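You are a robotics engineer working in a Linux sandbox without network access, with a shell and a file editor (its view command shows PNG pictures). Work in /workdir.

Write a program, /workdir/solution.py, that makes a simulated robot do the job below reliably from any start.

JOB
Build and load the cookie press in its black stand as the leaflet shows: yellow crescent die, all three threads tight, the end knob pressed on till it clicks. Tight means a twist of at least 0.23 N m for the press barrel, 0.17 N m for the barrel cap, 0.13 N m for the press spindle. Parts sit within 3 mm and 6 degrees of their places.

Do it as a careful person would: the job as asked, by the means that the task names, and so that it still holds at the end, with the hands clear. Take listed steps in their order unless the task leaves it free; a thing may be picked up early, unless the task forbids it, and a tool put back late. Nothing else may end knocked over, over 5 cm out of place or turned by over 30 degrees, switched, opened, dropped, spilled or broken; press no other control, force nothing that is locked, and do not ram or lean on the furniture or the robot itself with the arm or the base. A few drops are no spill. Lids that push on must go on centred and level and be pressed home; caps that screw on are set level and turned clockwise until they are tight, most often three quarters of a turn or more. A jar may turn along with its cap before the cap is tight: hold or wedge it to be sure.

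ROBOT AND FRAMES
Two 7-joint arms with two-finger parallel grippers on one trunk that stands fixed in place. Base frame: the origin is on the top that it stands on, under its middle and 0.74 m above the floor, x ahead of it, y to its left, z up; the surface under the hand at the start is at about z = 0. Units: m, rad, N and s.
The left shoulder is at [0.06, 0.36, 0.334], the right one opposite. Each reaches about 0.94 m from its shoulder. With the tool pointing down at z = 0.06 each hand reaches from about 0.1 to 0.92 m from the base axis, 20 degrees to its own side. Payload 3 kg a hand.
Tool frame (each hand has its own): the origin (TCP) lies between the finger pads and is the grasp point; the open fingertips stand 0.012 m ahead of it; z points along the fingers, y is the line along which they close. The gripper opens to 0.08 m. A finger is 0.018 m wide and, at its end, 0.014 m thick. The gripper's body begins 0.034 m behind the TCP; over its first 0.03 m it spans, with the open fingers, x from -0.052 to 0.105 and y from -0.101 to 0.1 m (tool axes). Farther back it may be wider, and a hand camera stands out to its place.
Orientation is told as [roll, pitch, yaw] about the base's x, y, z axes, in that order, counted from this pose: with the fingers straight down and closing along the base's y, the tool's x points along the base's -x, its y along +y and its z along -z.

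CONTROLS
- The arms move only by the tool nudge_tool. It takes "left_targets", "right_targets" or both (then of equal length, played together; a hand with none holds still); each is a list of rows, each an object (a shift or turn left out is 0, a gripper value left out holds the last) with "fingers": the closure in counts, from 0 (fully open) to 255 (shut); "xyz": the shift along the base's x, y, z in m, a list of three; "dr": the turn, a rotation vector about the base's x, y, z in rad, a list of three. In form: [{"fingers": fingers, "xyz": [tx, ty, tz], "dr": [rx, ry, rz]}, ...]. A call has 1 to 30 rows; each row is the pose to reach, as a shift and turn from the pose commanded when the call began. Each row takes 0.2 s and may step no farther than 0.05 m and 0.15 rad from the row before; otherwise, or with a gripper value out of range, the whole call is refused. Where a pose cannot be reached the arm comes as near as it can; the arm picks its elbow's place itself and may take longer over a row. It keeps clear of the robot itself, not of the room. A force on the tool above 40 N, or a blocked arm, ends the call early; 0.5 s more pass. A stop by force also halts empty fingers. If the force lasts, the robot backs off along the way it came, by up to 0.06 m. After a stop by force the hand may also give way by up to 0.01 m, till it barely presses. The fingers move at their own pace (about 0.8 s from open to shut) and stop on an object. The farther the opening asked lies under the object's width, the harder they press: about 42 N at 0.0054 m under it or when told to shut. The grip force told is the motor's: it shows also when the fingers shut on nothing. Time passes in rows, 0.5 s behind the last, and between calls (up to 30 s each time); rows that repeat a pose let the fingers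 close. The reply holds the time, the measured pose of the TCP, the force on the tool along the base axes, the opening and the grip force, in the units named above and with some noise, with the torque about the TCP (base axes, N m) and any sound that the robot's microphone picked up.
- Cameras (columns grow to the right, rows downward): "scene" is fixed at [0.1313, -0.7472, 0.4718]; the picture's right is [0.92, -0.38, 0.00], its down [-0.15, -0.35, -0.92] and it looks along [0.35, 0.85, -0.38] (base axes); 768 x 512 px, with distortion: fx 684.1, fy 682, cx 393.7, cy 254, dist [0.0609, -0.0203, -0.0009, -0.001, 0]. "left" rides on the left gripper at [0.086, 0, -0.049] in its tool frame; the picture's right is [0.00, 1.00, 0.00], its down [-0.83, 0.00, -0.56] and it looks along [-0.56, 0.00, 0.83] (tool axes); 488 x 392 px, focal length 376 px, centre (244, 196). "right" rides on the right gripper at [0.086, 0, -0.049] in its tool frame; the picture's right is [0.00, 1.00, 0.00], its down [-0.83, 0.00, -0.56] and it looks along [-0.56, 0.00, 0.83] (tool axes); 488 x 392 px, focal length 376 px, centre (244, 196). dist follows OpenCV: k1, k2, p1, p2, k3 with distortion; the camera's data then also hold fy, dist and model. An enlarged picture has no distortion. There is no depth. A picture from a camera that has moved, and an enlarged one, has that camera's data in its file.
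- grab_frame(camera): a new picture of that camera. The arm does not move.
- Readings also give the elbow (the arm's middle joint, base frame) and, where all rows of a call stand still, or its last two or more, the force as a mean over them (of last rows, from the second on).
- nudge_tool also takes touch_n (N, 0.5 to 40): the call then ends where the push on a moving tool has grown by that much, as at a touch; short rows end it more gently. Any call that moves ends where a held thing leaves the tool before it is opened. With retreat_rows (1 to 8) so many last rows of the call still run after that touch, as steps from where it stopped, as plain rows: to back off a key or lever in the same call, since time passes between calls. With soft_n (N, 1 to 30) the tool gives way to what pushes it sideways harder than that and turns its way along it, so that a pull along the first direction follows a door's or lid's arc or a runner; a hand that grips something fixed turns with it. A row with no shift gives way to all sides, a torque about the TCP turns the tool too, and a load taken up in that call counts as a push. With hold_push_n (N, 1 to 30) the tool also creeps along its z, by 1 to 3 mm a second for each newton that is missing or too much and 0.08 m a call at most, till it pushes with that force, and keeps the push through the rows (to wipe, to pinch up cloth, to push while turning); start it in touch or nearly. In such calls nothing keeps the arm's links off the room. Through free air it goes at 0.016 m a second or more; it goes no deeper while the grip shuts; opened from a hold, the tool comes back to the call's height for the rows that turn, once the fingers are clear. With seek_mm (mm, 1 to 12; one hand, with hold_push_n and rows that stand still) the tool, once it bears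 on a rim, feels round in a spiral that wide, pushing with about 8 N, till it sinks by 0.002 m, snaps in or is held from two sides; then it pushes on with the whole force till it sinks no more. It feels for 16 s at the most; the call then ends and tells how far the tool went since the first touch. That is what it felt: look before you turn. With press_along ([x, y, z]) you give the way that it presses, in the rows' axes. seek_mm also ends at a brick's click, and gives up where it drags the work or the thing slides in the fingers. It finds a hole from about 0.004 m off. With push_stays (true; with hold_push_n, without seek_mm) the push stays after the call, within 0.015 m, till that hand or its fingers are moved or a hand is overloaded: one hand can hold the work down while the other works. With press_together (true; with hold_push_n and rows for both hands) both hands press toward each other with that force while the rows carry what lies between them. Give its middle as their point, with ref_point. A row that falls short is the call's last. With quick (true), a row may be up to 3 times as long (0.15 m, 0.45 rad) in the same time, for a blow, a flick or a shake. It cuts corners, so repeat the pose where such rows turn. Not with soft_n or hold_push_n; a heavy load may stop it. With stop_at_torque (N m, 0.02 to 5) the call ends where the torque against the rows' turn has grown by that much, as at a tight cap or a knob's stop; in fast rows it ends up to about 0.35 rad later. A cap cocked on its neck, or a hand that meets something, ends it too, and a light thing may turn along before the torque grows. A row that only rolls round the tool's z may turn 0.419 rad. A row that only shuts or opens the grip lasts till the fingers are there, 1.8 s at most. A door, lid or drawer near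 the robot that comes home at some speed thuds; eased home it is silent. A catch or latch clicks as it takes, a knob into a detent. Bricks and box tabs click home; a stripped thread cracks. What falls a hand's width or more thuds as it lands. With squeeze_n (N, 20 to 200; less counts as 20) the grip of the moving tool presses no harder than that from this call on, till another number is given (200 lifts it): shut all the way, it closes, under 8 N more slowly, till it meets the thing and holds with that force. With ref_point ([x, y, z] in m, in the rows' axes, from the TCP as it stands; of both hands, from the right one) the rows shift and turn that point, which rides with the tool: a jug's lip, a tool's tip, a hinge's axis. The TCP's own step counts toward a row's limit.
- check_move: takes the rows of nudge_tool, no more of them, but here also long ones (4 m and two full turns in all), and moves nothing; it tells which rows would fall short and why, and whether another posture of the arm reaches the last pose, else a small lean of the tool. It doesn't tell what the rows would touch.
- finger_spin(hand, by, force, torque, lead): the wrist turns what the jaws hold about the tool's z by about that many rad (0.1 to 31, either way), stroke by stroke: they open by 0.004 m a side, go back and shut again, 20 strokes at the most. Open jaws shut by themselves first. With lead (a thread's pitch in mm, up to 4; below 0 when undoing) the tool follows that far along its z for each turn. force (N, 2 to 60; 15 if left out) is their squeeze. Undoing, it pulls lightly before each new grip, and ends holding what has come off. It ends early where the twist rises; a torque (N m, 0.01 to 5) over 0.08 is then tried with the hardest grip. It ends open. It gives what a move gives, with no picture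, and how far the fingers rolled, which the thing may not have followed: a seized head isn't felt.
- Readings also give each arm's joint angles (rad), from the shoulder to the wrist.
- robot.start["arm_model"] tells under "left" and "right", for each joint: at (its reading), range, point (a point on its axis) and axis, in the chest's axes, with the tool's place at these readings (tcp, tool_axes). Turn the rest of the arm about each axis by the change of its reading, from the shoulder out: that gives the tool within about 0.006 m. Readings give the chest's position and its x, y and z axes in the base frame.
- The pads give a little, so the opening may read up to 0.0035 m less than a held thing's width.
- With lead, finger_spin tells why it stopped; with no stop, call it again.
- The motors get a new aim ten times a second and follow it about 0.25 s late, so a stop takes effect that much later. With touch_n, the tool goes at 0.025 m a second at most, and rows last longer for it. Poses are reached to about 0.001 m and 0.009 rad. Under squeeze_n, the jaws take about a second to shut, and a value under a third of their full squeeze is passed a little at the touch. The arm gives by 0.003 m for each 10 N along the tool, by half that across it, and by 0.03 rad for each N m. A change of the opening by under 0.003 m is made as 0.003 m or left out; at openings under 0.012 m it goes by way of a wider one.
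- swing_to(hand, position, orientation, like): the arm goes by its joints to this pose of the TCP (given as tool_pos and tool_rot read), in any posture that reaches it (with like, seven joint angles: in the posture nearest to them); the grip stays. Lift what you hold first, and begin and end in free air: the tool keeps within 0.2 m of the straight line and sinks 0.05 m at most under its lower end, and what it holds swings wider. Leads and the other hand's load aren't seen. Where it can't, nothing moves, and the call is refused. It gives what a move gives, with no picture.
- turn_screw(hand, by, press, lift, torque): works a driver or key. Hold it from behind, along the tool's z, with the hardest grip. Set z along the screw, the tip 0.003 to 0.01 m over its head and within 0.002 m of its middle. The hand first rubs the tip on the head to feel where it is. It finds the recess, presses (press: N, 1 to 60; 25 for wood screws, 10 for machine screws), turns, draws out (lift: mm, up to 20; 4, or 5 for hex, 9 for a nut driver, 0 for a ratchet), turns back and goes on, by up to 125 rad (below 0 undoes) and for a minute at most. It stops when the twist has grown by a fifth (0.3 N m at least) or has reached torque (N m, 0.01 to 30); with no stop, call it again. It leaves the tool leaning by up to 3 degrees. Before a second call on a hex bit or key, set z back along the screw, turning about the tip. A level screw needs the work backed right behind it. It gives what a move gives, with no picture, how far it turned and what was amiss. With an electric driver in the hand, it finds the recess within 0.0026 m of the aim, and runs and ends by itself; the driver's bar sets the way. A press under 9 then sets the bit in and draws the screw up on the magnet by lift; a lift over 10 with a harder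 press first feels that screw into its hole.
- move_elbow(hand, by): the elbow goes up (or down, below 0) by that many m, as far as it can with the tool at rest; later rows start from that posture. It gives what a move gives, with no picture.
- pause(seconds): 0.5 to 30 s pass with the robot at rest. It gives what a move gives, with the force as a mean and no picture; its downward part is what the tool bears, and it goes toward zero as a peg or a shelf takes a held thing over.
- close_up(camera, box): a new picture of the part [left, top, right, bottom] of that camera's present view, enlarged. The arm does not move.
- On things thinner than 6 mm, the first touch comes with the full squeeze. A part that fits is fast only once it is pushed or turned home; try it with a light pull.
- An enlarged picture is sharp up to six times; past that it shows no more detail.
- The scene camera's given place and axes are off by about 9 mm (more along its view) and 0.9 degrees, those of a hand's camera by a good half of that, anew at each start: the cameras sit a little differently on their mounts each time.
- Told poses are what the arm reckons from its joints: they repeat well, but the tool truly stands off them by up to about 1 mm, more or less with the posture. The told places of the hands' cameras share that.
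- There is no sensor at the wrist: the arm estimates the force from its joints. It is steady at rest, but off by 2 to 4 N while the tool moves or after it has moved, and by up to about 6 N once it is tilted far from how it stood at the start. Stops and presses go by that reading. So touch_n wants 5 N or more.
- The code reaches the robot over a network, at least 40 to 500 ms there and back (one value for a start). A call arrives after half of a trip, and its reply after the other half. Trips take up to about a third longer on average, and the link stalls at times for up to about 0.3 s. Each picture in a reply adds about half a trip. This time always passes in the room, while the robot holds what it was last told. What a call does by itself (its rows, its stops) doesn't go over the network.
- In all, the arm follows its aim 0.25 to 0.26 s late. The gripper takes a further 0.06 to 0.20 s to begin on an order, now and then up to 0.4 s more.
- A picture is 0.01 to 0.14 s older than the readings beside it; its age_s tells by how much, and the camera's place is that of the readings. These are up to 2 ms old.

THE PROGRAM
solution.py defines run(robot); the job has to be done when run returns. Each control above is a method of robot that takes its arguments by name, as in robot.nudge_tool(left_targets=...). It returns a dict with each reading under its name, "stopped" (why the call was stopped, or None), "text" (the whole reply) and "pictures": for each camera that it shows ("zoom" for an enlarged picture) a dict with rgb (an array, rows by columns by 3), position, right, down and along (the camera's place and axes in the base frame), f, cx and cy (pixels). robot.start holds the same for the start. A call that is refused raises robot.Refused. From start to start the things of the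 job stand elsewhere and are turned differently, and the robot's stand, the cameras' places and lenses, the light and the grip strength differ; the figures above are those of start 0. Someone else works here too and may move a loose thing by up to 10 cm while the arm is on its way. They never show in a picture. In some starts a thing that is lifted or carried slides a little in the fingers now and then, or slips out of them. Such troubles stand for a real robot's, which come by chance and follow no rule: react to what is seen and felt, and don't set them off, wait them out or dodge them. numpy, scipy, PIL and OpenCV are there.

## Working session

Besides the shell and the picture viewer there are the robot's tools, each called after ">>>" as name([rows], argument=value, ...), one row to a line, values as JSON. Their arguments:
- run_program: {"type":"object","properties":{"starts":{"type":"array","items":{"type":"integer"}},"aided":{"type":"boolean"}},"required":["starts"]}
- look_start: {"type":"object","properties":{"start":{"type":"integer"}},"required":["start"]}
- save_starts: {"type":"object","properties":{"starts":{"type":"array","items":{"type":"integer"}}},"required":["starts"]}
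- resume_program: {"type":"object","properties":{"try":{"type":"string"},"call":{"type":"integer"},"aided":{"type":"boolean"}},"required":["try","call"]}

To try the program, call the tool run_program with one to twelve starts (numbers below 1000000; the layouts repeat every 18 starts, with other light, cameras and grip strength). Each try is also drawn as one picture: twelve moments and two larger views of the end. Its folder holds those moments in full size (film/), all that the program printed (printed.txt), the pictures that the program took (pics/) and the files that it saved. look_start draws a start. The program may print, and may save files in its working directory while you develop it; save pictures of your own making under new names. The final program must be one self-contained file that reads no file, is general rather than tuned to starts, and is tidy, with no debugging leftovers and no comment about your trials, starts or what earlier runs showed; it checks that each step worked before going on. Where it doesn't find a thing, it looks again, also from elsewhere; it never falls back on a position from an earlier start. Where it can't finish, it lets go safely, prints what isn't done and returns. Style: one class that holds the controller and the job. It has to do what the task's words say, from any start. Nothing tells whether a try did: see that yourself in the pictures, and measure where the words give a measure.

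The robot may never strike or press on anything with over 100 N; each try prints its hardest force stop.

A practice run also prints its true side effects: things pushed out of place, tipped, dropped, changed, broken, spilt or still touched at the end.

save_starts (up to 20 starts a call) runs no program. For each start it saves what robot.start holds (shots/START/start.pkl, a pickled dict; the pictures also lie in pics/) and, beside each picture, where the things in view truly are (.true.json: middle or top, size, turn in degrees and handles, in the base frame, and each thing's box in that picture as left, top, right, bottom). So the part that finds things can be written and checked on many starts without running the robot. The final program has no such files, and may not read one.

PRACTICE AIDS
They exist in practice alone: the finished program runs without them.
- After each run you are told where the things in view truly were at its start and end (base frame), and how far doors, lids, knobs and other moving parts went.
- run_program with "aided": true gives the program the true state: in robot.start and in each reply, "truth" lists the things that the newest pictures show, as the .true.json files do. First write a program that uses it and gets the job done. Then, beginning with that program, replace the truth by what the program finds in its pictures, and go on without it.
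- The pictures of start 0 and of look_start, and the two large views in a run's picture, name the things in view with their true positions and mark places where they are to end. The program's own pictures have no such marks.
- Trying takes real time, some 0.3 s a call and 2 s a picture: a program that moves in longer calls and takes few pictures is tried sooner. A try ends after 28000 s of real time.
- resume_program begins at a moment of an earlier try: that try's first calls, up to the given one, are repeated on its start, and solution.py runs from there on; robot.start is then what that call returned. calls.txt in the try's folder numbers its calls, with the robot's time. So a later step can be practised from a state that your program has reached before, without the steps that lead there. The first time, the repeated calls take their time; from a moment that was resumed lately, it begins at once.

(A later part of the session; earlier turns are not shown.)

```bash
cd /workdir && cat dev/src/20_motion*
```

```text
class CookiePress:
    """The controller of both arms, and the job."""

    def __init__(self, robot):
        self.robot = robot
        self.now = robot.start
        self.chest = np.array(robot.start['chest position'])
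        self.arm = {hand: {key: np.array(value, float) for key, value in model.items()}
                    for hand, model in robot.start['arm_model'].items()}
        for arm in self.arm.values():
            arm['range'][5, 0] = .25  # folded farther, the hand would come too near the forearm
        self.mount = {hand: np.eye(4) for hand in SIDE}  # corrections of the cameras' told poses
        self.fixtures = [(TRUNK, np.eye(4))] + [(ARM_BASE, frame((*arm['point'][0, :2], 0)))
                                                for arm in self.arm.values()]
        self.wall = max(.54, *(self.tool(hand)[0, 3] for hand in SIDE)) + .07  # no hand goes farther ahead
        self.stand = None
        self.leaflets = []  # the poses of their feet
        self.clutter = None  # for each cell of the map and each height, how far off the nearest clutter is
        self.spots = []  # free, level places
        self.where = {}  # the pose of each part that stands somewhere
        self.done = []  # the parts that are home
        self.held = None  # the hand that holds a part, the part's name and its pose in the tool
        self.width = None  # that of the held part between the fingers
        self.fastened = False  # whether the part in work was felt to tighten or heard to click
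        self.tried = []  # the tool's poses as it took, pushed or put down that part
        self.misses = 0  # how many grasps in a row ran into something
        self.surveys = 0  # how often the table has been looked over

    # Readings and plain moves

    def call(self, control, **arguments):
        self.now = getattr(self.robot, control)(**arguments)
        return self.now

    def joints(self, hand):
        return np.array(self.now[hand + '_joint angles'])

    def tool(self, hand):
        turn = Rotation.from_euler('xyz', self.now[hand + '_tool_rot']).as_rotvec()
        return frame(self.now[hand + '_tool_pos'], turn) @ DOWN

    def glide(self, hand, goal, step=.015, **options):
        """Moves the tool straight to a pose. Returns why it was stopped, if it was."""
        start = self.tool(hand)
        shift, turn = goal[:3, 3] - start[:3, 3], turn_between(start, goal)
        count = int(np.clip(max(np.linalg.norm(shift) / step, np.linalg.norm(turn) / .1) + 1, 1, 30))
        rows = [{'xyz': list(shift * part), 'dr': list(turn * part)}
                for part in np.arange(1, count + 1) / count]
        return self.call('nudge_tool', **{hand + '_targets': rows}, **options)['stopped']

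    def settle(self, hand, goal):
        """Moves the tool through free air to a pose, and takes up what it falls short by."""
        for _ in range(3):
            stopped = self.glide(hand, goal)
            tool = self.tool(hand)
            miss = max(np.linalg.norm((goal - tool)[:3, 3]), .08 * np.linalg.norm(turn_between(tool, goal)))
            if stopped or miss < .0008:
                break
        if stopped or miss > .003:
            raise RuntimeError(f'the {hand} hand did not get to its place: {stopped or "it fell short"}')

    def open_to(self, hand, opening, **options):
        counts = int(round(255 * (1 - np.clip(opening / FULL_OPENING, 0, 1))))
        self.call('nudge_tool', **{hand + '_targets': [{'fingers': counts}] * 3}, **options)

    # Kinematics and free space

    def forward(self, hand, joints):
        """The tool's poses, and the points and axes of the joints, for rows of joint angles."""
        arm = self.arm[hand]
        link = np.tile(frame(self.chest), (len(joints), 1, 1))
        points, axes = [], []
        for angles, point, axis in zip((joints - arm['at']).T, arm['point'], arm['axis']):
            points.append(placed(link, point[None])[:, 0])
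            axes.append(link[:, :3, :3] @ axis)
            link[:, :3, :3] = link[:, :3, :3] @ Rotation.from_rotvec(np.outer(angles, axis)).as_matrix()
            link[:, :3, 3] = points[-1] - link[:, :3, :3] @ point
        tool = frame(arm['tcp'], Rotation.from_matrix(arm['tool_axes'].T).as_rotvec())
        return link @ tool, np.stack(points, 1), np.stack(axes, 1)

    def inverse(self, hand, goals, joints, ease=.3):
        """Joint angles for tool poses, from first guesses, and a cost: inf where out of reach."""
        low, high = self.arm[hand]['range'].T
        for left in range(40, -1, -1):
            tools, points, axes = self.forward(hand, joints)
            miss = np.c_[goals[:, :3, 3] - tools[:, :3, 3], .3 * turn_between(tools, goals)]
            rates = np.concatenate([np.cross(axes, tools[:, None, :3, 3] - points), .3 * axes], 2)
            grade = rates.swapaxes(1, 2) @ rates
            outward = (2 * joints - low - high) / (high - low)
            drift = -ease * (outward ** 7 + outward * [0, 0, .5, 0, .3, 0, 0]) * (left > 8)
            wanted = miss - np.einsum('nji,nj->ni', rates, drift)
            step = drift + (rates @ np.linalg.solve(grade + 3e-4 * np.eye(6), wanted[..., None]))[..., 0]
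            step /= np.maximum(1, np.abs(step).max(1, keepdims=True) / .4)
            joints = np.clip(joints + step, low + .04, high - .04)
        slack = np.minimum(joints - low, high - joints)
        stiffest = np.sqrt(np.abs(np.linalg.eigvalsh(grade)[:, 0]))
        cost = (np.maximum(0, 1 - slack / .45).sum(1) * 3 + np.maximum(0, 1 - stiffest / .07) * 6
                + .4 * np.abs(joints[:, 2]) + .3 * np.abs(joints[:, 4]))
        return joints, np.where(np.linalg.norm(miss, axis=1) < .001, cost, np.inf)

    def gap(self, points, without=()):
        """How far points are from the nearest thing, leaving out the parts named."""
        bodies = self.fixtures + [(PARTS[name]['solid'], pose) for name, pose in self.where.items()
                                  if name not in without]
        gaps = [distance(prisms, pose, points) for prisms, pose in bodies]
        gaps += [points[..., 2], self.wall - points[..., 0]]
        if self.clutter is None:  # nothing is known of the table yet, so keep well above it
            gaps.append(points[..., 2] - np.clip(points[..., 0] - .26, .13, .28))
        else:
            cells = np.clip(np.int32((points - GRID_CORNER)[..., :2] / CELL + .5), 0, np.array(GRID) - 1)
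            gaps.append(joint_distance(self.clutter[cells[..., 0], cells[..., 1]], points[..., 2:] - TOPS).min(-1))
        return np.min(gaps, axis=0)

    def balls(self, hand):
        """The balls that cover a hand as it is now, with what it holds."""
        balls = hand_balls(self.now[hand + '_opening'])
        if self.held and self.held[0] == hand:
            balls = np.r_[balls, part_balls(*self.held[1:])]
        return balls

    def hand_gap(self, tools, balls, without=()):
        return (self.gap(placed(tools, balls[:, :3]), without) - balls[:, 3]).min(-1)

    def arm_line(self, hand, joints):
        """Points along an arm: three across its shoulder, then the forearm from the elbow on, and the palm."""
        tools, points, axes = self.forward(hand, joints)
        shoulder = points[:, 1:2] + np.linspace(-.07, .07, 3)[:, None] * axes[:, 1:2]
        forearm = points[:, 3:4] + np.linspace(0, 1, 5)[:, None] * (points[:, 4:5] - points[:, 3:4])
        return np.concatenate([shoulder, forearm, placed(tools, np.array([[0, 0, -.07]]))], 1)

    def arm_gap(self, hand, joints, parked=True):
        """How much room the forearm has to spare from the nearest thing, and the arm from the other arm."""
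        other, = set(SIDE) - {hand}
        ours = self.arm_line(hand, joints)[:, 3:]
        theirs = self.arm_line(other, (PARKED if parked else self.joints(other))[None])
        apart = np.linalg.norm(ours[:, :, None] - theirs, axis=-1) - np.repeat([.2, .24], [3, 6])
        return np.minimum((self.gap(ours[:, :-1]) - [.085, .09, .09, .085, .07]).min(1), apart.min((1, 2)))

    def postures(self, hand, goals):
        """The best free posture for each tool pose, and its cost: inf where there is none."""
        goals, now = np.array(goals), self.joints(hand)
        arm = self.arm[hand]
        seeds = np.tile([now] + [[0, .2, elbow, 2, 0, 1, roll] for elbow, roll in
                                 ((0, -2.4), (0, .8), (.9, -.8), (-.9, -.8))], (len(goals), 1, 1))
        wrists = placed(goals, np.array([[0, 0, -.2]]))[:, 0] - arm['point'][0]
        seeds[:, 1:, 0] = (np.arctan2(wrists[:, 1], wrists[:, 0]) * arm['axis'][0, 2])[:, None]
        joints, cost = self.inverse(hand, np.repeat(goals, 5, 0), seeds.reshape(-1, 7))
        cost += np.abs(joints - now) @ [.4, .4, .3, .3, .3, .3, .15]
        room = self.arm_gap(hand, joints)
        cost += np.where(room < .01, np.inf, 150 * np.maximum(.03 - room, 0))
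        best = cost.reshape(-1, 5).argmin(1) + 5 * np.arange(len(goals))
        return joints[best], cost[best]

    def route(self, hand, goal):
        """Postures between which the joints can go straight, from now to a goal; None if blocked."""
        ends, balls = np.array([self.joints(hand), goal]), self.balls(hand)
        tools = self.forward(hand, ends)[0]
        nodes = [ends]
        for shift in ((0, 0, .04), (0, 0, .09), (0, 0, .16), (0, 0, .26), (-.07, 0, .06)):
            shifted, cost = self.inverse(hand, frame(shift) @ tools, ends, ease=0)
            nodes.append(shifted[np.isfinite(cost)])
        over = [frame((.33, y * SIDE[hand], .38)) @ spin(yaw) @ DOWN for y in (0, .3) for yaw in (-1, 1)]
        high, cost = self.postures(hand, over)
        nodes = np.concatenate(nodes + [high[np.isfinite(cost)]])

        def room(path):
            """The room to spare in each posture, and where the hand's balls are."""
            poses = self.forward(hand, path)[0]
            return (np.minimum(self.hand_gap(poses, balls) - .012, self.arm_gap(hand, path, parked=False)),
                    placed(poses, balls[::7, :3]))

        room_at_ends, at_ends = room(ends)

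        @functools.cache
        def free(a, b):
            spare, places = room(np.linspace(nodes[a], nodes[b], int(np.abs(nodes[b] - nodes[a]).max() / .025) + 4))
            away = np.linalg.norm(places[:, None] - at_ends, axis=-1).max(-1)
            as_tight = room_at_ends - .001 + .3 * np.maximum(away - .05, 0)  # only near an end that is tight itself
            return (spare >= np.minimum(as_tight.min(1), 0)).all()

        ways = [(0, *via, 1) for count in range(4)
                for via in itertools.permutations(range(2, len(nodes)), count)]
        ways.sort(key=lambda way: np.linalg.norm(np.diff(nodes[list(way)], axis=0), axis=1).sum() + .5 * len(way))
        for way in ways:
            if all(free(a, b) for a, b in zip(way, way[1:])):
                return nodes[list(way[1:])]
        return None

    def swing(self, hand, joints):
        """Goes straight in the joints to a posture, in as many hops as keep the tool near a line."""
        path = np.linspace(self.joints(hand), joints, 11)
        tools = self.forward(hand, path)[0]
        places = tools[:, :3, 3]
        strays = np.linalg.norm(places - np.linspace(places[0], places[-1], 11), axis=1).max()
        if strays > .15 or min(places[0, 2], places[-1, 2]) - places[:, 2].min() > .03:
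            self.swing(hand, path[5])
            return self.swing(hand, joints)
        angles = Rotation.from_matrix((tools[-1] @ DOWN)[:3, :3]).as_euler('xyz')
        stopped = self.call('swing_to', hand=hand, position=list(places[-1]), orientation=list(angles),
                            like=list(joints))['stopped']
        if stopped:
            raise RuntimeError(f'the {hand} arm was stopped on its way: {stopped}')

    def travel(self, hand, joints):
        """Takes an arm through free air to a posture. Tells whether there was a way."""
        way = self.route(hand, joints)
        if way is None:
            return False
        try:
            for posture in way:
                self.swing(hand, posture)
        except self.robot.Refused:
            return False
        return True

    def withdraw(self, hand):
        """Takes a hand 6 cm back along its fingers, or with a load straight up; the other way if there is more room."""
        tool, balls = self.tool(hand), hand_balls(self.now[hand + '_opening'])
        ways = [[tool @ rise(-far), rise(far) @ tool] for far in (.015, .03, .06)]
        gaps = np.minimum(self.hand_gap(np.array(ways), balls).min(0), 0)
        way = np.argmax(gaps + (0, .001 if self.held else -.001))
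        if gaps[way] > min(self.hand_gap(tool, balls), 0) - .003:
            self.glide(hand, ways[-1][way], step=.008)

    def park(self, hand):
        """Takes an arm up and out to its own side, unless it is there."""
        if np.abs(self.joints(hand) - PARKED).max() > .25 and not self.travel(hand, PARKED):
            raise RuntimeError(f'the {hand} arm finds no way aside')

    def reach(self, goals, extra=0, hands=tuple(SIDE)):
        """Takes a hand to the cheapest tool pose that it can get to. Returns the hand and the pose's index, or None."""
        choices = []
        for hand in hands:
            free = np.flatnonzero(self.hand_gap(np.array(goals), self.balls(hand)) > .006)
            if len(free):
                joints, cost = self.postures(hand, np.array(goals)[free])
                choices += zip(cost + np.broadcast_to(extra, len(goals))[free], itertools.repeat(hand), free, joints)
        for cost, hand, index, joints in sorted(choices, key=lambda choice: choice[0])[:8]:
            if np.isfinite(cost):
                self.park(*set(SIDE) - {hand})
                if self.travel(hand, joints):
                    return hand, index
        return None
```

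```bash
cd /workdir && cat dev/src/30_vision* dev/src/35_fit* dev/src/40_map*
```

```text
    # Pictures

    def picture(self, hand, target=None, size=None):
        """A picture of a hand's camera; with a target, enlarged to so wide a field round it."""
        if target is None:
            shot = self.robot.grab_frame(camera=hand)['pictures'][hand]
        else:
            x, y, depth = (target - placed(self.tool(hand), LENS[None])[0]) @ (self.tool(hand) @ EYE)[:3, :3]
            half = np.minimum(FOCAL * size / depth / 2 * VIEW / VIEW[1], VIEW / 2)
            middle = np.clip(VIEW / 2 + FOCAL * np.array([x, y]) / depth, half, VIEW - half)
            box = [int(round(edge)) for edge in (*(middle - half), *(middle + half))]
            shot = self.robot.close_up(camera=hand, box=box)['pictures']['zoom']
        axes = Rotation.from_matrix(np.c_[shot['right'], shot['down'], shot['along']]).as_rotvec()
        view = {'hand': hand, 'told': frame(shot['position'], axes), 'rgb': np.asarray(shot['rgb']),
                'lens': np.array([[shot['f'], 0, shot['cx'] - .5], [0, shot['f'], shot['cy'] - .5], [0, 0, 1]]),
                'tool': self.tool(hand), 'opening': self.now[hand + '_opening']}
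        clear = np.ones(view['rgb'].shape[:2], np.uint8)
        for finger in placed(view['tool'], finger_corners(view['opening'])):
            cv2.fillConvexPoly(clear, cv2.convexHull(np.int32(self.project(view, finger))), 0)
        view['clear'] = cv2.erode(clear, np.ones((9, 9))) > 0
        view['contrast'] = np.float32(view['rgb'] @ np.array([[.33, .33, .33], [1, -1, 0], [0, 1, -1]]).T)
        view['contrast'][~view['clear']] = np.nan
        return view

    def camera(self, view):
        return view['told'] @ self.mount[view['hand']]

    def project(self, view, points):
        camera = self.camera(view)
        rays = (points - camera[:3, 3]) @ camera[:3, :3] @ view['lens'].T
        return rays[..., :2] / np.maximum(rays[..., 2:], 1e-6)

    def from_above(self, view, image, corner, cell, shape):
        """An image of a view, laid on a level grid (x down, y across) that starts at a corner."""
        camera = self.camera(view)
        onto = view['lens'] @ camera[:3, :3].T @ np.c_[(0, cell, 0), (cell, 0, 0), corner - camera[:3, 3]]
        return cv2.warpPerspective(image, onto, tuple(shape[::-1]), flags=cv2.INTER_LINEAR | cv2.WARP_INVERSE_MAP)

    def match_stand(self, view, corner, cell, shape, half):
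        """A view's brightness on a grid, and how well the stand's plate with its screws fits at each place."""
        offsets = np.abs(np.mgrid[-half:half + 1, -half:half + 1]) * cell
        plate = np.float32(offsets.max(0) > .042) + .7 * np.float32(np.hypot(*(offsets - SCREWS[0, 0])) < .004)
        grey = self.from_above(view, np.float32(view['rgb']).mean(2), corner, cell, shape)
        return grey, np.pad(cv2.matchTemplate(grey, plate, cv2.TM_CCOEFF_NORMED), half)

    def find_stand(self, views):
        corner = np.array([0, -.5, SCREWS[0, 2]])
        score = sum(np.maximum(self.match_stand(view, corner, .002, (300, 500), 24)[1] - .5, 0) for view in views)
        return np.r_[corner[:2] + .002 * np.array(ndimage.maximum_position(cv2.GaussianBlur(score, (0, 0), 3))), 0]

    def screw_heads(self, view, stand):
        """The screws of the stand that a view shows, as pairs of their number and their pixel."""
        cell, corner = .0003, stand + (-.069, -.069, SCREWS[0, 2])
        grey, score = self.match_stand(view, corner, cell, (460, 460), 132)
        middle = np.array(ndimage.maximum_position(score))
        heads = []
        for number, screw in enumerate(SCREWS if score.max() > .4 else []):
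            centre = middle + screw[:2] / cell
            patch = cv2.GaussianBlur(cv2.getRectSubPix(grey, (51, 51), centre[::-1].tolist()), (0, 0), 1)
            level = .65 * np.percentile(patch, 25) + .35 * np.median(patch[19:32, 19:32])
            labels, _ = ndimage.label(patch > level)
            head = ndimage.binary_fill_holes(labels == labels[25, 25])
            if labels[25, 25] and .0033 < np.sqrt(head.sum() / np.pi) * cell < .0046:
                place = corner + np.r_[(centre - 25 + ndimage.center_of_mass(head)) * cell, 0]
                heads.append((number, self.project(view, place)))
        return heads

    def fit_mount(self, hand, views, stand):
        """Fits a camera's place on its hand, and the stand's pose, to the screws in some views."""
        sightings = [(view, *head) for view in views for head in self.screw_heads(view, stand)]

        def misses(values):
            self.mount[hand] = frame(values[:3], values[3:6])
            screws = placed(frame((*values[6:8], 0), (0, 0, values[8])), SCREWS)
            off = [(self.project(view, screws[number]) - pixel) / view['lens'][0, 0]
                   * np.linalg.norm(view['told'][:3, 3] - stand) for view, number, pixel in sightings]
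            return np.r_[np.ravel(off), .02 * values[:3], .005 * values[3:6]] * 1000

        fit = least_squares(misses, np.r_[np.zeros(6), stand[:2], 0], loss='soft_l1', f_scale=.2, x_scale=.001)
        good = np.hypot(*misses(fit.x)[:-6].reshape(-1, 2).T) < .7
        return frame((*fit.x[6:8], 0), (0, 0, fit.x[8])) if good.sum() >= 16 else None

    # Fitting shapes to pictures

    def edge_matches(self, view, shape, pose, reach):
        """Looks across each visible edge of a shape, as far as reach, for an edge in a picture.

        Returns the edges' points, the normals of the planes of sight on which they should lie,
        how far they are off these planes, and how distinct the edges found are.
        """
        eye = self.camera(view)[:3, 3]
        points, directions = visible_edges(shape, (eye - pose[:3, 3]) @ pose[:3, :3], .002)
        points, directions = placed(pose, points), directions @ pose[:3, :3].T
        if np.hypot(*(pose - self.stand)[:2, 3]) < .03:  # the press may hide some of it
            rays = points + (eye - points) * (.002 * np.arange(1, 14) ** 2)[:, None, None]
            for other in self.done:
                hidden = depth_in(PARTS[other], placed(np.linalg.inv(self.where[other]), rays)).min(0) < -.0005
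                if PARTS[other].get('clear'):
                    hidden = points[:, 2] < MURKY
                points, directions, rays = points[~hidden], directions[~hidden], rays[:, ~hidden]
        if not len(points):
            return points, points, np.zeros(0), np.zeros(0)
        normals = np.cross(directions, points - eye)
        normals /= np.linalg.norm(normals, axis=1, keepdims=True)
        pixel = np.linalg.norm(pose[:3, 3] - eye) / view['lens'][0, 0]
        step = max(pixel / 2, reach / 14)
        offsets = np.arange(-int(reach / step) - 5, int(reach / step) + 6) * step
        lines = points[:, None] + normals[:, None] * offsets[:, None]
        pixels = np.float32([self.project(view, lines + directions[:, None] * side) for side in (-.0005, .0005)])
        profiles = sum(cv2.remap(view['contrast'], row, None, cv2.INTER_LINEAR, borderValue=[np.nan] * 4)
                       for row in pixels) / 2
        slopes = ndimage.gaussian_filter1d(profiles, max(.8 * pixel / step, .7), axis=1, order=1)
        shown = np.isfinite(slopes).all((1, 2))
        slopes = np.linalg.norm(slopes, axis=2) / (profiles[..., 0].mean(1, keepdims=True) + 40)
        slopes = np.nan_to_num(slopes) * max(2.5 * pixel / step, 2)
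        middle = slopes[:, 1:-1]
        peaks = (middle >= slopes[:, :-2]) & (middle > slopes[:, 2:])
        worth = peaks * middle / (middle + .1) * np.exp(-(offsets[1:-1] / reach) ** 2)
        best = worth.argmax(1)
        before, peak, after = (slopes[np.arange(len(best)), best + shift] for shift in range(3))
        off = offsets[best + 1] + step * np.clip((after - before) / (4 * peak - 2 * before - 2 * after + 1e-9), -.5, .5)
        distinct = (worth.max(1) > 0) * peak ** 2 / (peak ** 2 + .04 ** 2)
        return points[shown], normals[shown], off[shown], distinct[shown]

    def fit(self, shape, pose, views, reaches, slack=(.01,) * 3 + (.3,) * 3, about=None):
        """Moves a shape from a pose until its edges lie on those of some views.

        The slack tells how far the pose may be off along and about the axes of the frame given,
        else those of the shape's middle. Returns the pose and how well each of its edge points was found.
        """
        about = pose @ rise(height_of(shape) / 2) if about is None else about
        start, moved = pose, np.zeros(6)
        for reach in reaches:
            points, normals, off, distinct = (np.concatenate(column) for column in
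                                              zip(*(self.edge_matches(view, shape, pose, reach) for view in views)))
            if len(points) < 12:
                return pose, np.zeros(1)
            rates = np.c_[normals @ about[:3, :3], np.cross(points - about[:3, 3], normals) @ about[:3, :3]]
            wanted, left = off + rates @ moved, off
            for spread in reach * np.array([1, .6, .4, .3]):
                weights = distinct / (1 + (left / spread) ** 2) ** 2 / (3 * spread) ** 2
                moved = np.linalg.solve(rates.T * weights @ rates + np.diag(np.array(slack) ** -2.),
                                        rates.T * weights @ wanted)
                left = wanted - rates @ moved
            pose = about @ frame(moved[:3], moved[3:]) @ np.linalg.inv(about) @ start
        return pose, distinct * np.exp(-(left / reaches[-1] * 2) ** 2)

    def best_fit(self, name, poses, views):
        """The pose of a part that close views bear out best, starting from each of some. None if there is none."""
        shape = PARTS[name]
        fits = [self.fit(shape, pose, views, (.006, .004, .003, .002, .0012, .0008)) for pose in poses]
        enough = .26 if shape.get('clear') else .44
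        fits = [((found - enough).sum(), pose) for pose, found in fits if underside_of(name, pose) > -.005]
        score, pose = max(fits, key=lambda fit: fit[0], default=(0, None))
        if score <= 0:
            return None
        return reversed_pose(name, pose) if shape.get('reversible') and pose[2, 2] < 0 else pose

    # The map of the table

    def outline(self, view, bodies, margin):
        """The pixels of a view that some bodies cover, with a margin in pixels."""
        mask = np.zeros(view['clear'].shape, np.uint8)
        for prisms, pose in bodies:
            for prism in prisms:
                pixels = np.clip(self.project(view, placed(pose, corners_of([prism]))), -9999, 9999)
                cv2.fillConvexPoly(mask, cv2.convexHull(np.int32(np.round(pixels))), 1)
        return ndimage.distance_transform_edt(1 - mask) <= margin if mask.any() else mask > 0

    def layers(self, views, images, heights):
        """Lays an image of each view on the map at each height, and averages the views that see a cell."""
        images = [np.float32(np.dstack([image, view['clear']]) * view['clear'][..., None])
                  for view, image in zip(views, images)]
        for height in heights:
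            total = np.zeros(GRID + images[0].shape[2:], np.float32)
            for view, image in zip(views, images):
                total += self.from_above(view, image, GRID_CORNER + (0, 0, height), CELL, GRID)
            yield total[..., :-1] / (total[..., -1:] + .5)

    def find_leaflets(self, views):
        """The poses of the leaflets' feet, from the five lines that run up each of them."""
        def shifted(image, shift):
            return cv2.warpAffine(image, np.c_[np.eye(2), -shift[::-1] / CELL], GRID[::-1])

        lines = []
        for view in views:
            grey = cv2.GaussianBlur(np.log(np.float32(view['rgb']).mean(2) + 25), (0, 0), .7)
            lines.append(np.minimum(cv2.morphologyEx(grey, cv2.MORPH_BLACKHAT, np.ones((1, 7))) / .08, 1) - .25)
        heights, yaws, scores = np.arange(.015, .235, .012), np.radians(np.arange(-20, 21)), []
        stack = list(self.layers(views, lines, heights))
        for yaw in yaws:
            back, across = spin(yaw)[:2, :2].T
            slope = sum(shifted(layer, back * height * np.tan(LEAFLET_LEAN)) for layer, height in zip(stack, heights))
            scores.append(sum(shifted(slope, across * .101 * line) for line in range(-2, 3)) / 5 / len(heights))
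        scores, feet = np.array(scores), []
        scores[:, :int((self.stand[0, 3] - GRID_CORNER[0]) / CELL)] = 0
        while scores.max() > .035:
            turn, x, y = ndimage.maximum_position(scores)
            feet.append(frame(GRID_CORNER + (x * CELL, y * CELL, 0), (0, 0, yaws[turn])))
            scores[:, :, max(y - 200, 0):y + 200] = 0
        return feet

    def sort_colours(self, views):
        """Notes for each view where it shows each colour, wood, and anything but wood or table."""
        for hand in SIDE:
            own = [view for view in views if view['hand'] == hand]
            tones = [cv2.GaussianBlur(np.log(np.float32(view['rgb']) + 8), (0, 0), .8)
                     @ np.float32([[0, 1, 0], [1, -1, 0], [0, 1, -1]]).T for view in own]
            for view, tone in zip(own, tones):
                white = np.median(np.array(tones)[:, ::8, ::8, 1:], axis=(0, 1, 2))
                light, red, yellow = np.moveaxis(tone - (np.percentile(tone[..., 0], 75), *white), 2, 0)
                warm, strength = red + yellow + .15 * light, np.hypot(red, yellow)
                black = (light < -.6) & (warm < -.12) & (strength < .25)
                view['wood'] = (yellow > .08) & (red > .4 * yellow) & (red < 1.2 * yellow)
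                view['things'] = ~view['wood'] & ((warm < -.07) | (strength > .2))
                view['colours'] = np.dstack([(red > .3) & (yellow < .6 * red),
                                             (yellow > .22) & (red > 0) & (red < .4 * yellow), black,
                                             (strength < .25) & (light > -.55),
                                             (strength < .14) & (warm < -.04) & ~black])

    def chart(self, views):
        """The map's layers at each level: edges that face four ways, then the colours."""
        images = []
        for view in views:
            contrast = cv2.GaussianBlur(np.nan_to_num(view['contrast']), (0, 0), 1.1)
            right, down = self.camera(view)[0, :2] + 1j * self.camera(view)[1, :2]
            slopes = cv2.Sobel(contrast, -1, 1, 0) * right + cv2.Sobel(contrast, -1, 0, 1) * down
            squares = (slopes / (contrast[..., :1] + 40) / 8) ** 2
            edges = squares.sum(2) / (np.abs(squares).sum(2) + .012 ** 2)
            images.append(np.dstack([edges.real, edges.imag, view['colours'], view['things']]))
        levels = [np.int8(100 * np.dstack([layer[..., :2], -layer[..., :2], layer[..., 2:]]))
                  for layer in self.layers(views, images, np.arange(0, .136, LEVEL))]
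        return np.moveaxis(levels, 3, 0).copy()

    def match_map(self, name, chart, corner, size):
        """For each way in which a part may rest, its pose over a corner cell and its scores from there on."""
        for pose, sets in templates(name):
            for lift in (0, 3):
                shares = []
                for entries in sets:
                    total = np.zeros(size, np.int16)
                    for layer, level, x, y in (entries + (0, lift, *corner)).tolist():
                        total += chart[layer, level, x:x + size[0], y:y + size[1]]
                    shares.append(total / np.float32(100 * len(entries)))
                edges, inner, outer = shares
                scores = np.maximum(edges, 0) * (inner - 1.5 * outer)
                yield frame(GRID_CORNER + (*(CELL * np.array(corner)), LEVEL * lift)) @ pose, scores

    def guesses(self, name, chart):
        """Poses of a part that fit the map well, with their scores: a few unlike ones at each of the best places."""
        border = 40
        best = functools.reduce(np.maximum, (scores for _, scores in self.match_map(
            name, chart, (border, border), np.array(GRID) - 2 * border)))
        found, enough = [], .6 * best.max()
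        for _ in range(4):
            x, y = ndimage.maximum_position(best)
            if best[x, y] <= enough:
                break
            best[max(x - 8, 0):x + 9, max(y - 8, 0):y + 9] = 0
            near = [(scores.max(), frame((*np.multiply(ndimage.maximum_position(scores), CELL), 0)) @ pose)
                    for pose, scores in self.match_map(name, chart, (x + border - 5, y + border - 5), (11, 11))]
            unlike = []
            for score, pose in sorted(near, key=lambda guess: -guess[0]):
                if score > enough and all(pose[:3, 2] @ other[:3, 2] < .8 for _, other in unlike):
                    unlike.append((score, pose))
            found += unlike[:6]
        return found

    def locate(self, name, chart, views, wrong):
        """The likeliest pose of a loose part in the views of a survey, leaving out some wrong places; or None."""
        best, enough = None, .03
        for score, guess in self.guesses(name, chart):
            seeing = [view for view in views
                      if (np.abs(self.project(view, middle_of(name, guess)) - VIEW / 2) < VIEW / 2).all()]
            if seeing and all(np.linalg.norm(middle_of(name, guess) - place) > .025 for place in wrong):
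                pose, found = self.fit(PARTS[name], guess, seeing, (.005, .004, .003, .002, .0015))
                taken = any(distance(PARTS[other]['solid'], there, middle_of(name, pose)) < .002
                            for other, there in self.where.items())
                if score * found.mean() > enough and -.006 < underside_of(name, pose) < .03 and not taken:
                    best, enough = pose, score * found.mean()
        return best

    def map_clutter(self, views):
        """Maps the boards and whatever stands where all views show something else than ground, and the free spots."""
        parts = [(PARTS[name]['solid'], pose) for name, pose in self.where.items()] + [(STAND, self.stand)]
        things = [view['things'] & ~self.outline(view, parts, 3) for view in views]
        ground = [np.dstack([view['wood'], ~view['wood'] & ~view['things']]) for view in views]
        wood, table = np.moveaxis(next(self.layers(views, ground, [BOARD])), 2, 0)
        filled, solid = [], np.zeros(GRID, bool)
        for top, layer in zip(TOPS, self.layers(views, things, TOPS - .004)):
            seen = ndimage.binary_opening(layer[..., 0] > .62)
            solid = seen if top < .025 else seen & ndimage.binary_dilation(solid)
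            filled.append(solid)
        filled[0] = filled[0] | ndimage.binary_fill_holes(wood > .3)
        filled = np.uint8(np.logical_or.accumulate(filled[::-1])[::-1])
        self.clutter = CELL * np.dstack([np.minimum(cv2.distanceTransform(1 - level, cv2.DIST_L2, 5), 200)
                                         - cv2.distanceTransform(level, cv2.DIST_L2, 5) for level in filled])
        self.spots = []
        for height, share in ((BOARD, wood), (0, table)):
            level = cv2.distanceTransform(np.uint8(share > .62), cv2.DIST_L2, 5) > .04 / CELL
            self.spots += [GRID_CORNER + (*(cell * 8 * CELL), height) for cell in np.argwhere(level[::8, ::8])]

    def map_table(self, views, wrong=()):
        """Finds the loose parts, the larger ones first, and then maps the rest."""
        printed = [([(.018, .31, (.001, .21), 4)], foot @ pitch(LEAFLET_LEAN)) for foot in self.leaflets]
        for view in views:
            view['clear'] &= ~self.outline(view, printed, 0)
        self.sort_colours(views)
        chart = self.chart(views)
        self.where = {name: self.where[name] for name in self.done}
        for name in ('ring', 'cap', 'die', 'dough', 'handle', 'piston', 'barrel', 'spindle', 'knob'):
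            pose = None if name in self.done else self.locate(name, chart, views, dict(wrong).get(name, []))
            if pose is not None:
                self.where[name] = pose
        self.map_clutter(views)
```

```bash
cd /workdir && cat dev/src/50_look* dev/src/60_grasp*
```

```text
    # Looking for things

    def survey(self):
        """Pictures of the whole table from above; each survey takes them from other places."""
        shift = np.array([(0, 0, 0), (-.02, .04, .02), (0, -.04, .02)][self.surveys % 3])
        self.surveys += 1
        return [self.picture(hand) for hand, places in SURVEY.items() for *place, lean in places
                if self.reach([view_pose(place + shift, 0, lean, 0)], hands=[hand])]

    def look_round(self, target, size, count, lean, ranges, hands=tuple(SIDE), without=()):
        """Enlarged pictures of a place, each from another side: at about that lean, and the first range if possible."""
        aways, leans, yaws = np.reshape(np.meshgrid(ranges, lean * np.array([.3, .9, 1.45]),
                                                    np.arange(12) * np.pi / 6), (3, -1))
        goals = np.array([view_pose(target, *view) for view in zip(aways, leans, yaws)])
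        sights = (placed(goals, LENS[None])[:, 0] - target) / aways[:, None]
        cost = 3 * np.abs(leans - lean) + 5 * (aways != ranges[0])
        if self.clutter is not None:
            cost += 8 * (self.gap(target + sights[:, None] * np.arange(.035, .2, .005)[:, None], without).min(1) < .005)
        views = []
        for _ in range(count):
            choice = self.reach(goals, cost, hands)
            if choice:
                views.append(self.picture(choice[0], target, size))
                cost = cost + 10 * np.maximum(1 - np.linalg.norm(sights - sights[choice[1]], axis=1) / lean / 1.6, 0)
        return views

    def calibrate(self, hand, stand, survey):
        """Looks at the stand from all round to learn how a camera sits. Returns the stand's pose or None."""
        views = [view for view in survey if view['hand'] == hand]
        for count, ranges in ((3, (.39, .34)), (4, (.26, .3))):
            views += self.look_round(stand, .14, count, .3, ranges, [hand])
        return self.fit_mount(hand, views, stand)

    def set_up(self):
        """Finds the stand, calibrates the cameras and maps the table."""
        for hand in SIDE:
            tool = self.tool(hand)
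            self.glide(hand, rise(max(.4 - tool[2, 3], 0)) @ tool, step=.04)
        for _ in range(3):
            views = self.survey()
            stand = self.find_stand(views)
            poses = [self.calibrate(hand, stand, views) for hand in SIDE]
            if all(pose is not None for pose in poses):
                break
        else:
            raise RuntimeError('the stand was not found')
        self.stand = frame((poses[0] + poses[1])[:3, 3] / 2) @ spin((yaw_of(poses[0]) + yaw_of(poses[1])) / 2)
        self.fixtures.append((STAND, self.stand))
        self.leaflets = self.find_leaflets(views)
        for foot in self.leaflets:
            self.fixtures += [(LEAFLET, foot @ pitch(LEAFLET_LEAN)), (LEAFLET_PROP, foot @ frame((.17, 0, 0)))]
        self.wall = max((foot[0, 3] + .19 for foot in self.leaflets), default=self.wall)
        self.map_table(views)
        spindle = self.where.get('spindle')
        if spindle is not None and tilt_of(spindle) < .2:
            self.fixtures.append((HOLDER, frame((*spindle[:2, 3], BOARD))))

    def on_press(self, name):
        return np.hypot(*(middle_of(name, self.where[name]) - self.stand[:3, 3])[:2]) < .03

    def likely_poses(self, name):
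        """Poses that a part may have in the place where it is thought to be."""
        shape, pose = PARTS[name], self.where[name]
        place, rests = middle_of(name, pose)[:2], [rest for rest, _ in templates(name)[::2]]
        poses = [pose, reversed_pose(name, pose)]
        poses += [frame((*place, max(underside_of(name, pose), BOARD / 2))) @ rest for rest in rests]
        if self.on_press(name):
            poses += [frame((*place, height)) @ rest for rest in rests if tilt_of(rest) < .1
                      for height in np.linspace(shape['seat'], shape['entry'], 4)]
        return poses

    def study(self, name):
        """Looks closely where a part is thought to be and notes its pose. Tells whether it is there."""
        size = 2 * np.abs(corners_of(PARTS[name]['solid']) - (0, 0, height_of(PARTS[name]) / 2)).max() + .05
        views = self.look_round(middle_of(name, self.where[name]), size, 2 if self.on_press(name) else 3, .55,
                                (.24, .36), without=[name, *self.done])
        pose = self.best_fit(name, self.likely_poses(name), views) if len(views) > 1 else None
        if pose is None:
            del self.where[name]
            return False
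        self.where[name] = pose
        if tilt_of(pose) < .08 and not self.on_press(name):  # it stands on level ground
            self.where[name] = frame(middle_of(name, pose)) @ spin(yaw_of(pose)) @ rise(-height_of(PARTS[name]) / 2)
        return True

    def find(self, name):
        """Makes sure where a part is: where it was last, else anywhere on the table, else on the press."""
        for _ in range(3):
            if name in self.where and self.study(name):
                return True
            views, wrong = self.survey(), []
            while len(wrong) < 3:
                self.map_table(views, {name: wrong})
                if name not in self.where:
                    break
                wrong.append(middle_of(name, self.where[name]))
                if self.study(name):
                    return True
            self.where[name] = self.seats(name)[0]
        return False

    # Taking parts and putting them down

    def seats(self, name):
        """The poses of a part in the finished press, for each way round that it fits."""
        if name == 'ring':
            yaws = np.pi / 6 + np.arange(6) * np.pi / 3
        elif name == 'handle':
            yaws = yaw_of(self.where['spindle']) - yaw_of(self.stand) + np.arange(6) * np.pi / 3
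        else:
            yaws = np.arange(12) * np.pi / 6
        return np.array([self.stand @ spin(yaw) @ rise(PARTS[name]['seat']) for yaw in yaws])

    def seatings(self, name, grip, width):
        """The tool poses that bring a held part to the press, each with the free one to which it is then lowered."""
        shape, hold = PARTS[name], np.linalg.inv(grip)
        if tilt_of(hold @ DOWN) > shape['slant'] + .15:
            return []
        fingertips = placed(hold, finger_corners(width).reshape(-1, 3))[:, 2].min()
        lowest = shape.get('rest', shape['entry'] + .0015 - fingertips)
        seats = self.seats(name) @ rise(-shape['seat'])
        ends = seats @ rise(lowest) @ hold
        free = self.hand_gap(ends, hand_balls(width + PLAY), [name]) > -.0005
        return list(zip((seats @ rise(shape['entry'] + .03) @ hold)[free], ends[free]))

    def put_downs(self, name, grip, width):
        """Tool poses that set a held part down at the origin, and their costs: the more upright it ends, the less."""
        balls, options = hand_balls(width + PLAY), []
        steady = {'spindle': 0, 'barrel': .2, 'dough': .2}.get(name, .55)  # it rights itself from so far
        for tip in np.arange(-18, 19) * np.pi / 18:
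            tool = pitch(np.arctan2(grip[0, 2], -grip[2, 2]) + tip) @ DOWN
            tool = rise(-underside_of(name, tool @ grip)) @ tool
            off = np.abs(tilt_of(tool @ grip) - np.array([0, np.pi / 2, np.pi]))
            cost = np.where(off < (steady, .36, steady), (0, 20, 40) + 8 * off, np.inf).min()
            if np.isfinite(cost) and (placed(tool, balls[:, :3])[:, 2] - balls[:, 3]).min() > -.001:
                options.append((cost + tilt_of(tool @ DOWN), tool))
        return sorted(options, key=lambda option: option[0])

    def distrust(self, tools):
        """A cost for tool poses that are like those tried before with the same part."""
        return sum(10 * (np.abs(tools - tried).max((1, 2)) < .3) for tried in self.tried)

    def grasps(self, name):
        """Ways to take a part: a cost, the tool's pose, the part's width, and the tool's poses over the press.

        Without any such poses, the part has to be put down and taken anew.
        """
        shape, rests = PARTS[name], [self.where[name]]
        if shape.get('reversible') and tilt_of(rests[0]) > 1:
            rests.append(reversed_pose(name, rests[0]))
        options = []
        for pose, (rank, (site, width)), depth, slant in itertools.product(
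                rests, enumerate(shape['grips']), (.007, .0095), np.arange(-16, 17) * np.pi / 18):
            yaws = {0: np.arctan2(pose[2, 1], pose[2, 0]) + np.arange(24) * np.pi / 12,
                    4: (0, np.pi), 6: np.pi / 6 + np.arange(6) * np.pi / 3}[shape['solid'][0][3]]
            tools = np.array([pose @ spin(yaw) for yaw in yaws]) @ rise(site) @ pitch(slant) @ DOWN @ rise(-depth)
            tools, balls = tools[tilt_of(tools @ DOWN) < 1.2], hand_balls(width + PLAY)
            if not len(tools) or (distance(shape['solid'], pose, placed(tools[0], balls[:, :3])) - balls[:, 3]).min() < .003:
                continue
            gaps = np.min([self.gap(placed(tools @ rise(-back), balls[:, :3]), [name]) for back in (0, .012, .03, .06)],
                          axis=0) - balls[:, 3]
            costs = (.3 * (np.maximum(1 - gaps / .008, 0) ** 2).sum(1) + 5000 * np.maximum(-gaps.min(1) - .0005, 0)
                     + 1.5 * rank + 600 * (depth - .007) + 2 * tilt_of(tools @ DOWN) + self.distrust(tools))
            if shape.get('soft'):  # held off its middle, it would swing in the light grip
                costs += 800 * abs(site - height_of(shape) / 2) * np.sin(tilt_of(pose))
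            grip = np.linalg.inv(tools[0]) @ pose
            downs = self.put_downs(name, grip, width)
            overs = [over for over, _ in self.seatings(name, grip, width)] if abs(slant) < shape['slant'] + .06 else []
            for cost, tool in zip(costs[gaps.min(1) > -.004], tools[gaps.min(1) > -.004]):
                if overs:
                    options.append((cost + 5 * abs(slant), tool, width, overs))
                if downs:
                    options.append((cost + 14 + downs[0][0], tool, width, []))
        return sorted(options, key=lambda option: option[0])

    def approach(self, name):
        """Takes a hand to the best grasp that it can make, but 6 cm short. Returns the hand and the grasp, or None."""
        options, choices, at_press, blocked = self.grasps(name), [], {}, 0
        while (options or choices) and blocked < 20:
            if options and (not choices or choices[0][0] > options[0][0] + 4):  # better ones may yet come
                batch, options = options[:150], options[150:]
                tools = np.array([option[1] for option in batch])
                for hand in SIDE:
                    joints, cost = self.postures(hand, tools @ rise(-.06))
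                    there, strain = self.inverse(hand, tools, joints, ease=0)
                    strain[self.arm_gap(hand, there) < 0] = np.inf
                    cost = (cost + strain + self.inverse(hand, rise(.06) @ tools, there, ease=0)[1]) / 2
                    choices += zip(cost + [option[0] for option in batch], itertools.repeat(hand), joints, batch)
                choices = sorted((choice for choice in choices if np.isfinite(choice[0])), key=lambda choice: choice[0])
                continue
            _, hand, joints, (_, tool, width, overs) = choices.pop(0)
            if overs and (hand, id(overs)) not in at_press:
                at_press[hand, id(overs)] = overs, self.postures(hand, overs)[1].min()
            if overs and at_press[hand, id(overs)][1] > 15:
                continue
            self.park(*set(SIDE) - {hand})
            if abs(self.now[hand + '_opening'] - width - PLAY) > .002:
                self.open_to(hand, width + PLAY)
            if self.travel(hand, joints):
                return hand, tool, width, bool(overs)
            blocked += 1
        return None

    def last_look(self, hand, name):
        """Corrects a part's pose from just above it, and makes sure that nobody has moved it."""
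        shape, pose = PARTS[name], self.where[name]
        middle = middle_of(name, pose)
        pose, found = self.fit(shape, pose, [self.picture(hand, middle, .14)], (.004, .003, .002, .0012),
                               (.002, .002, .0004, .01, .01, .02), frame(middle))
        if found.mean() < (.22 if shape.get('clear') else .35):
            raise RuntimeError(f'the {name} is no longer where it was')
        self.where[name] = pose

    def pick(self, name, hand, tool, width):
        """Makes a grasp and lifts the part."""
        grip = np.linalg.inv(tool) @ self.where[name]
        self.tried.append(tool)
        for back in (.05, .025):
            self.settle(hand, tool @ rise(-back))
            self.last_look(hand, name)
            tool = self.where[name] @ np.linalg.inv(grip)
        self.glide(hand, tool, step=.005, touch_n=7)
        if np.linalg.norm((self.tool(hand) - tool)[:3, 3]) > .003:
            self.misses += 1
            raise RuntimeError(f'the fingers did not get round the {name}')
        if PARTS[name].get('soft'):
            self.pinch(hand, width)
        else:
            self.open_to(hand, 0, squeeze_n=40 if name == 'knob' else 30)
        tool, pose = self.tool(hand), self.where[name]
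        self.held, self.width = (hand, name, centred(name, np.linalg.inv(tool) @ pose)), width
        if not self.holding():
            self.let_go(hand, width)
            raise RuntimeError(f'the fingers missed the {name}')
        del self.where[name]
        self.tried.pop()
        self.misses = 0
        self.withdraw(hand)
        if not self.holding() or np.linalg.norm((self.tool(hand) - tool)[:3, 3]) < .03:
            raise RuntimeError(f'the {name} did not come up with the hand')

    def pinch(self, hand, width):
        """Takes soft dough lightly.

        Jaws that come to rest on a thing short of the opening asked squeeze it hard. So they first stop
        just clear of the dough, and are then asked for less than their smallest step of 3 mm.
        """
        for _ in range(6):
            self.open_to(hand, width)
            opening = self.now[hand + '_opening']
            if abs(opening - width) < .0008:
                self.open_to(hand, opening - .0022)
                if self.squeeze(hand) > .9:
                    return
                if self.now[hand + '_opening'] < width - .0015:
                    width -= .001
            self.open_to(hand, width + PLAY)

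    def squeeze(self, hand):
        return np.mean([self.call('pause', seconds=.5)[hand + '_grip_force'] for _ in range(3)])

    def holding(self):
        """Tells whether the part taken is still between the fingers."""
        hand, name, _ = self.held
        if PARTS[name].get('soft'):
            return self.squeeze(hand) > .3
        return -.0045 < self.call('pause', seconds=.5)[hand + '_opening'] - self.width < .003

    def check_grip(self):
        """Looks how the held part sits in the fingers, since it may have slid down or swung."""
        hand, name, grip = self.held
        if not self.holding():
            raise RuntimeError(f'the {name} has slipped out')
        shape, tool = PARTS[name], self.tool(hand)
        view = self.picture(hand, middle_of(name, tool @ grip), height_of(shape) + .07)
        dent = np.diag([1, self.now[hand + '_opening'] / self.width if shape.get('soft') else 1, 1, 1])
        fits = [self.fit(shape, rise(-slide) @ tool @ pitch(tip) @ dent @ grip, [view], (.004, .003, .002, .0012, .0008),
                         (.001, .0003, .001, .003, .04, .003), tool) for slide in (0, .005) for tip in (0, -.1, .1)]
        scores = [found.mean() - .1 * bool(index) for index, (_, found) in enumerate(fits)]
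        if max(scores) > .25:
            pose = np.linalg.inv(tool @ dent) @ fits[np.argmax(scores)][0]
            self.held = hand, name, frame(pose[:3, 3], turn_between(np.eye(4), pose))

    def let_go(self, hand, width):
        """Opens the fingers a little and backs away."""
        self.open_to(hand, width + PLAY)
        self.held = None
        self.withdraw(hand)

    def free_spots(self):
        """A few spots to put a part on, handy and with room round them, and their costs."""
        spots = np.array(self.spots)
        around = [(.06 * np.cos(yaw), .06 * np.sin(yaw), .02) for yaw in np.arange(8) * np.pi / 4]
        taken = np.any([self.gap(spots + (0, 0, height)) < height - .003 for height in (.02, .05)], axis=0)
        away = np.hypot(*(spots - self.stand[:3, 3])[:, :2].T)
        cost = (10 * away + 4 * np.abs(spots[:, 0] - .3) + 100 * (taken | (away < .13))
                - 200 * np.minimum(self.gap(spots[:, None] + around).min(1), .02))
        chosen = []
        for index in np.argsort(cost):
            if len(chosen) < 6 and all(np.linalg.norm(spots[index] - spots[other]) > .05 for other in chosen):
                chosen.append(index)
        return spots[chosen], cost[chosen]

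    def put_down(self):
        """Sets the held part on a free spot, as nearly upright as the hand can."""
        hand, name, grip = self.held
        spots, costs = (np.repeat(column, 12, 0) for column in self.free_spots())
        balls = hand_balls(self.width + PLAY)
        for _, tool in self.put_downs(name, grip, self.width)[:5]:
            under = frame(-middle_of(name, tool @ grip) * (1, 1, 0)) @ tool
            goals = np.array([frame(spot) @ spin(turn * np.pi / 6) @ under for turn, spot in enumerate(spots)])
            blocked = np.minimum(self.hand_gap(goals, balls) + .002, self.hand_gap(goals @ rise(-.05), balls) - .01) < 0
            extra = costs + self.distrust(goals) + np.where(blocked, np.inf, self.postures(hand, goals)[1])
            choice = self.reach(rise(.04) @ goals, extra, [hand])
            if choice:
                break
        else:
            raise RuntimeError(f'there is no room to put the {name} down')
        self.check_grip()
        goal, level, grip = goals[choice[1]], spots[choice[1], 2], self.held[2]
        goal = rise(level - underside_of(name, goal @ grip)) @ goal
        self.tried.append(goal)
        self.settle(hand, rise(.014) @ goal)
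        self.glide(hand, rise(-.001 if PARTS[name].get('soft') else -.006) @ goal, step=.002, touch_n=5)
        pose = self.tool(hand) @ grip
        self.where[name] = rise(level - underside_of(name, pose)) @ pose
        self.let_go(hand, self.width)

    def shove(self, name):
        """Pushes a part that the fingers cannot get round to where it has more room."""
        pose, self.misses = self.where[name], 0
        middle, body = middle_of(name, pose), placed(pose, corners_of(PARTS[name]['solid'], .003))
        starts, ends, costs = [], [], []
        for yaw, turn, dip in itertools.product(np.arange(16) * np.pi / 8, np.arange(4) * np.pi / 2, (.005, .009)):
            ahead, aside, height = ((body - middle * (1, 1, 0)) @ spin(yaw)[:3, :3]).T
            lane = np.abs(aside) < .01
            start, end = (frame((*middle[:2], 0), (0, 0, yaw)) @ frame((along, 0, height[lane].max() + .012 - dip))
                          @ spin(turn) @ DOWN for along in ahead[lane].min() + np.array([-.022, .018]))
            if self.hand_gap(np.array([start, (start + end) / 2, end]), hand_balls(0), [name]).min() > .001:
                moved = body[body[:, 2] > body[:, 2].min() + .002] + spin(yaw)[:3, 0] * .03
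                starts.append(start)
                ends.append(end)
                costs.append(-1000 * np.minimum(self.gap(moved, [name]) - moved[:, 2], 0).mean() - 300 * dip)
        choice = starts and self.reach(rise(.05) @ starts, np.array(costs) + self.distrust(np.array(starts)))
        if not choice:
            raise RuntimeError(f'the {name} cannot be reached')
        hand, index = choice
        self.open_to(hand, 0)
        self.tried.append(starts[index])
        if not self.glide(hand, starts[index], step=.005, touch_n=7):
            self.glide(hand, ends[index], step=.003, touch_n=7)
            self.where[name] = frame((ends[index] - starts[index])[:3, 3] * .7) @ pose
        self.withdraw(hand)
```

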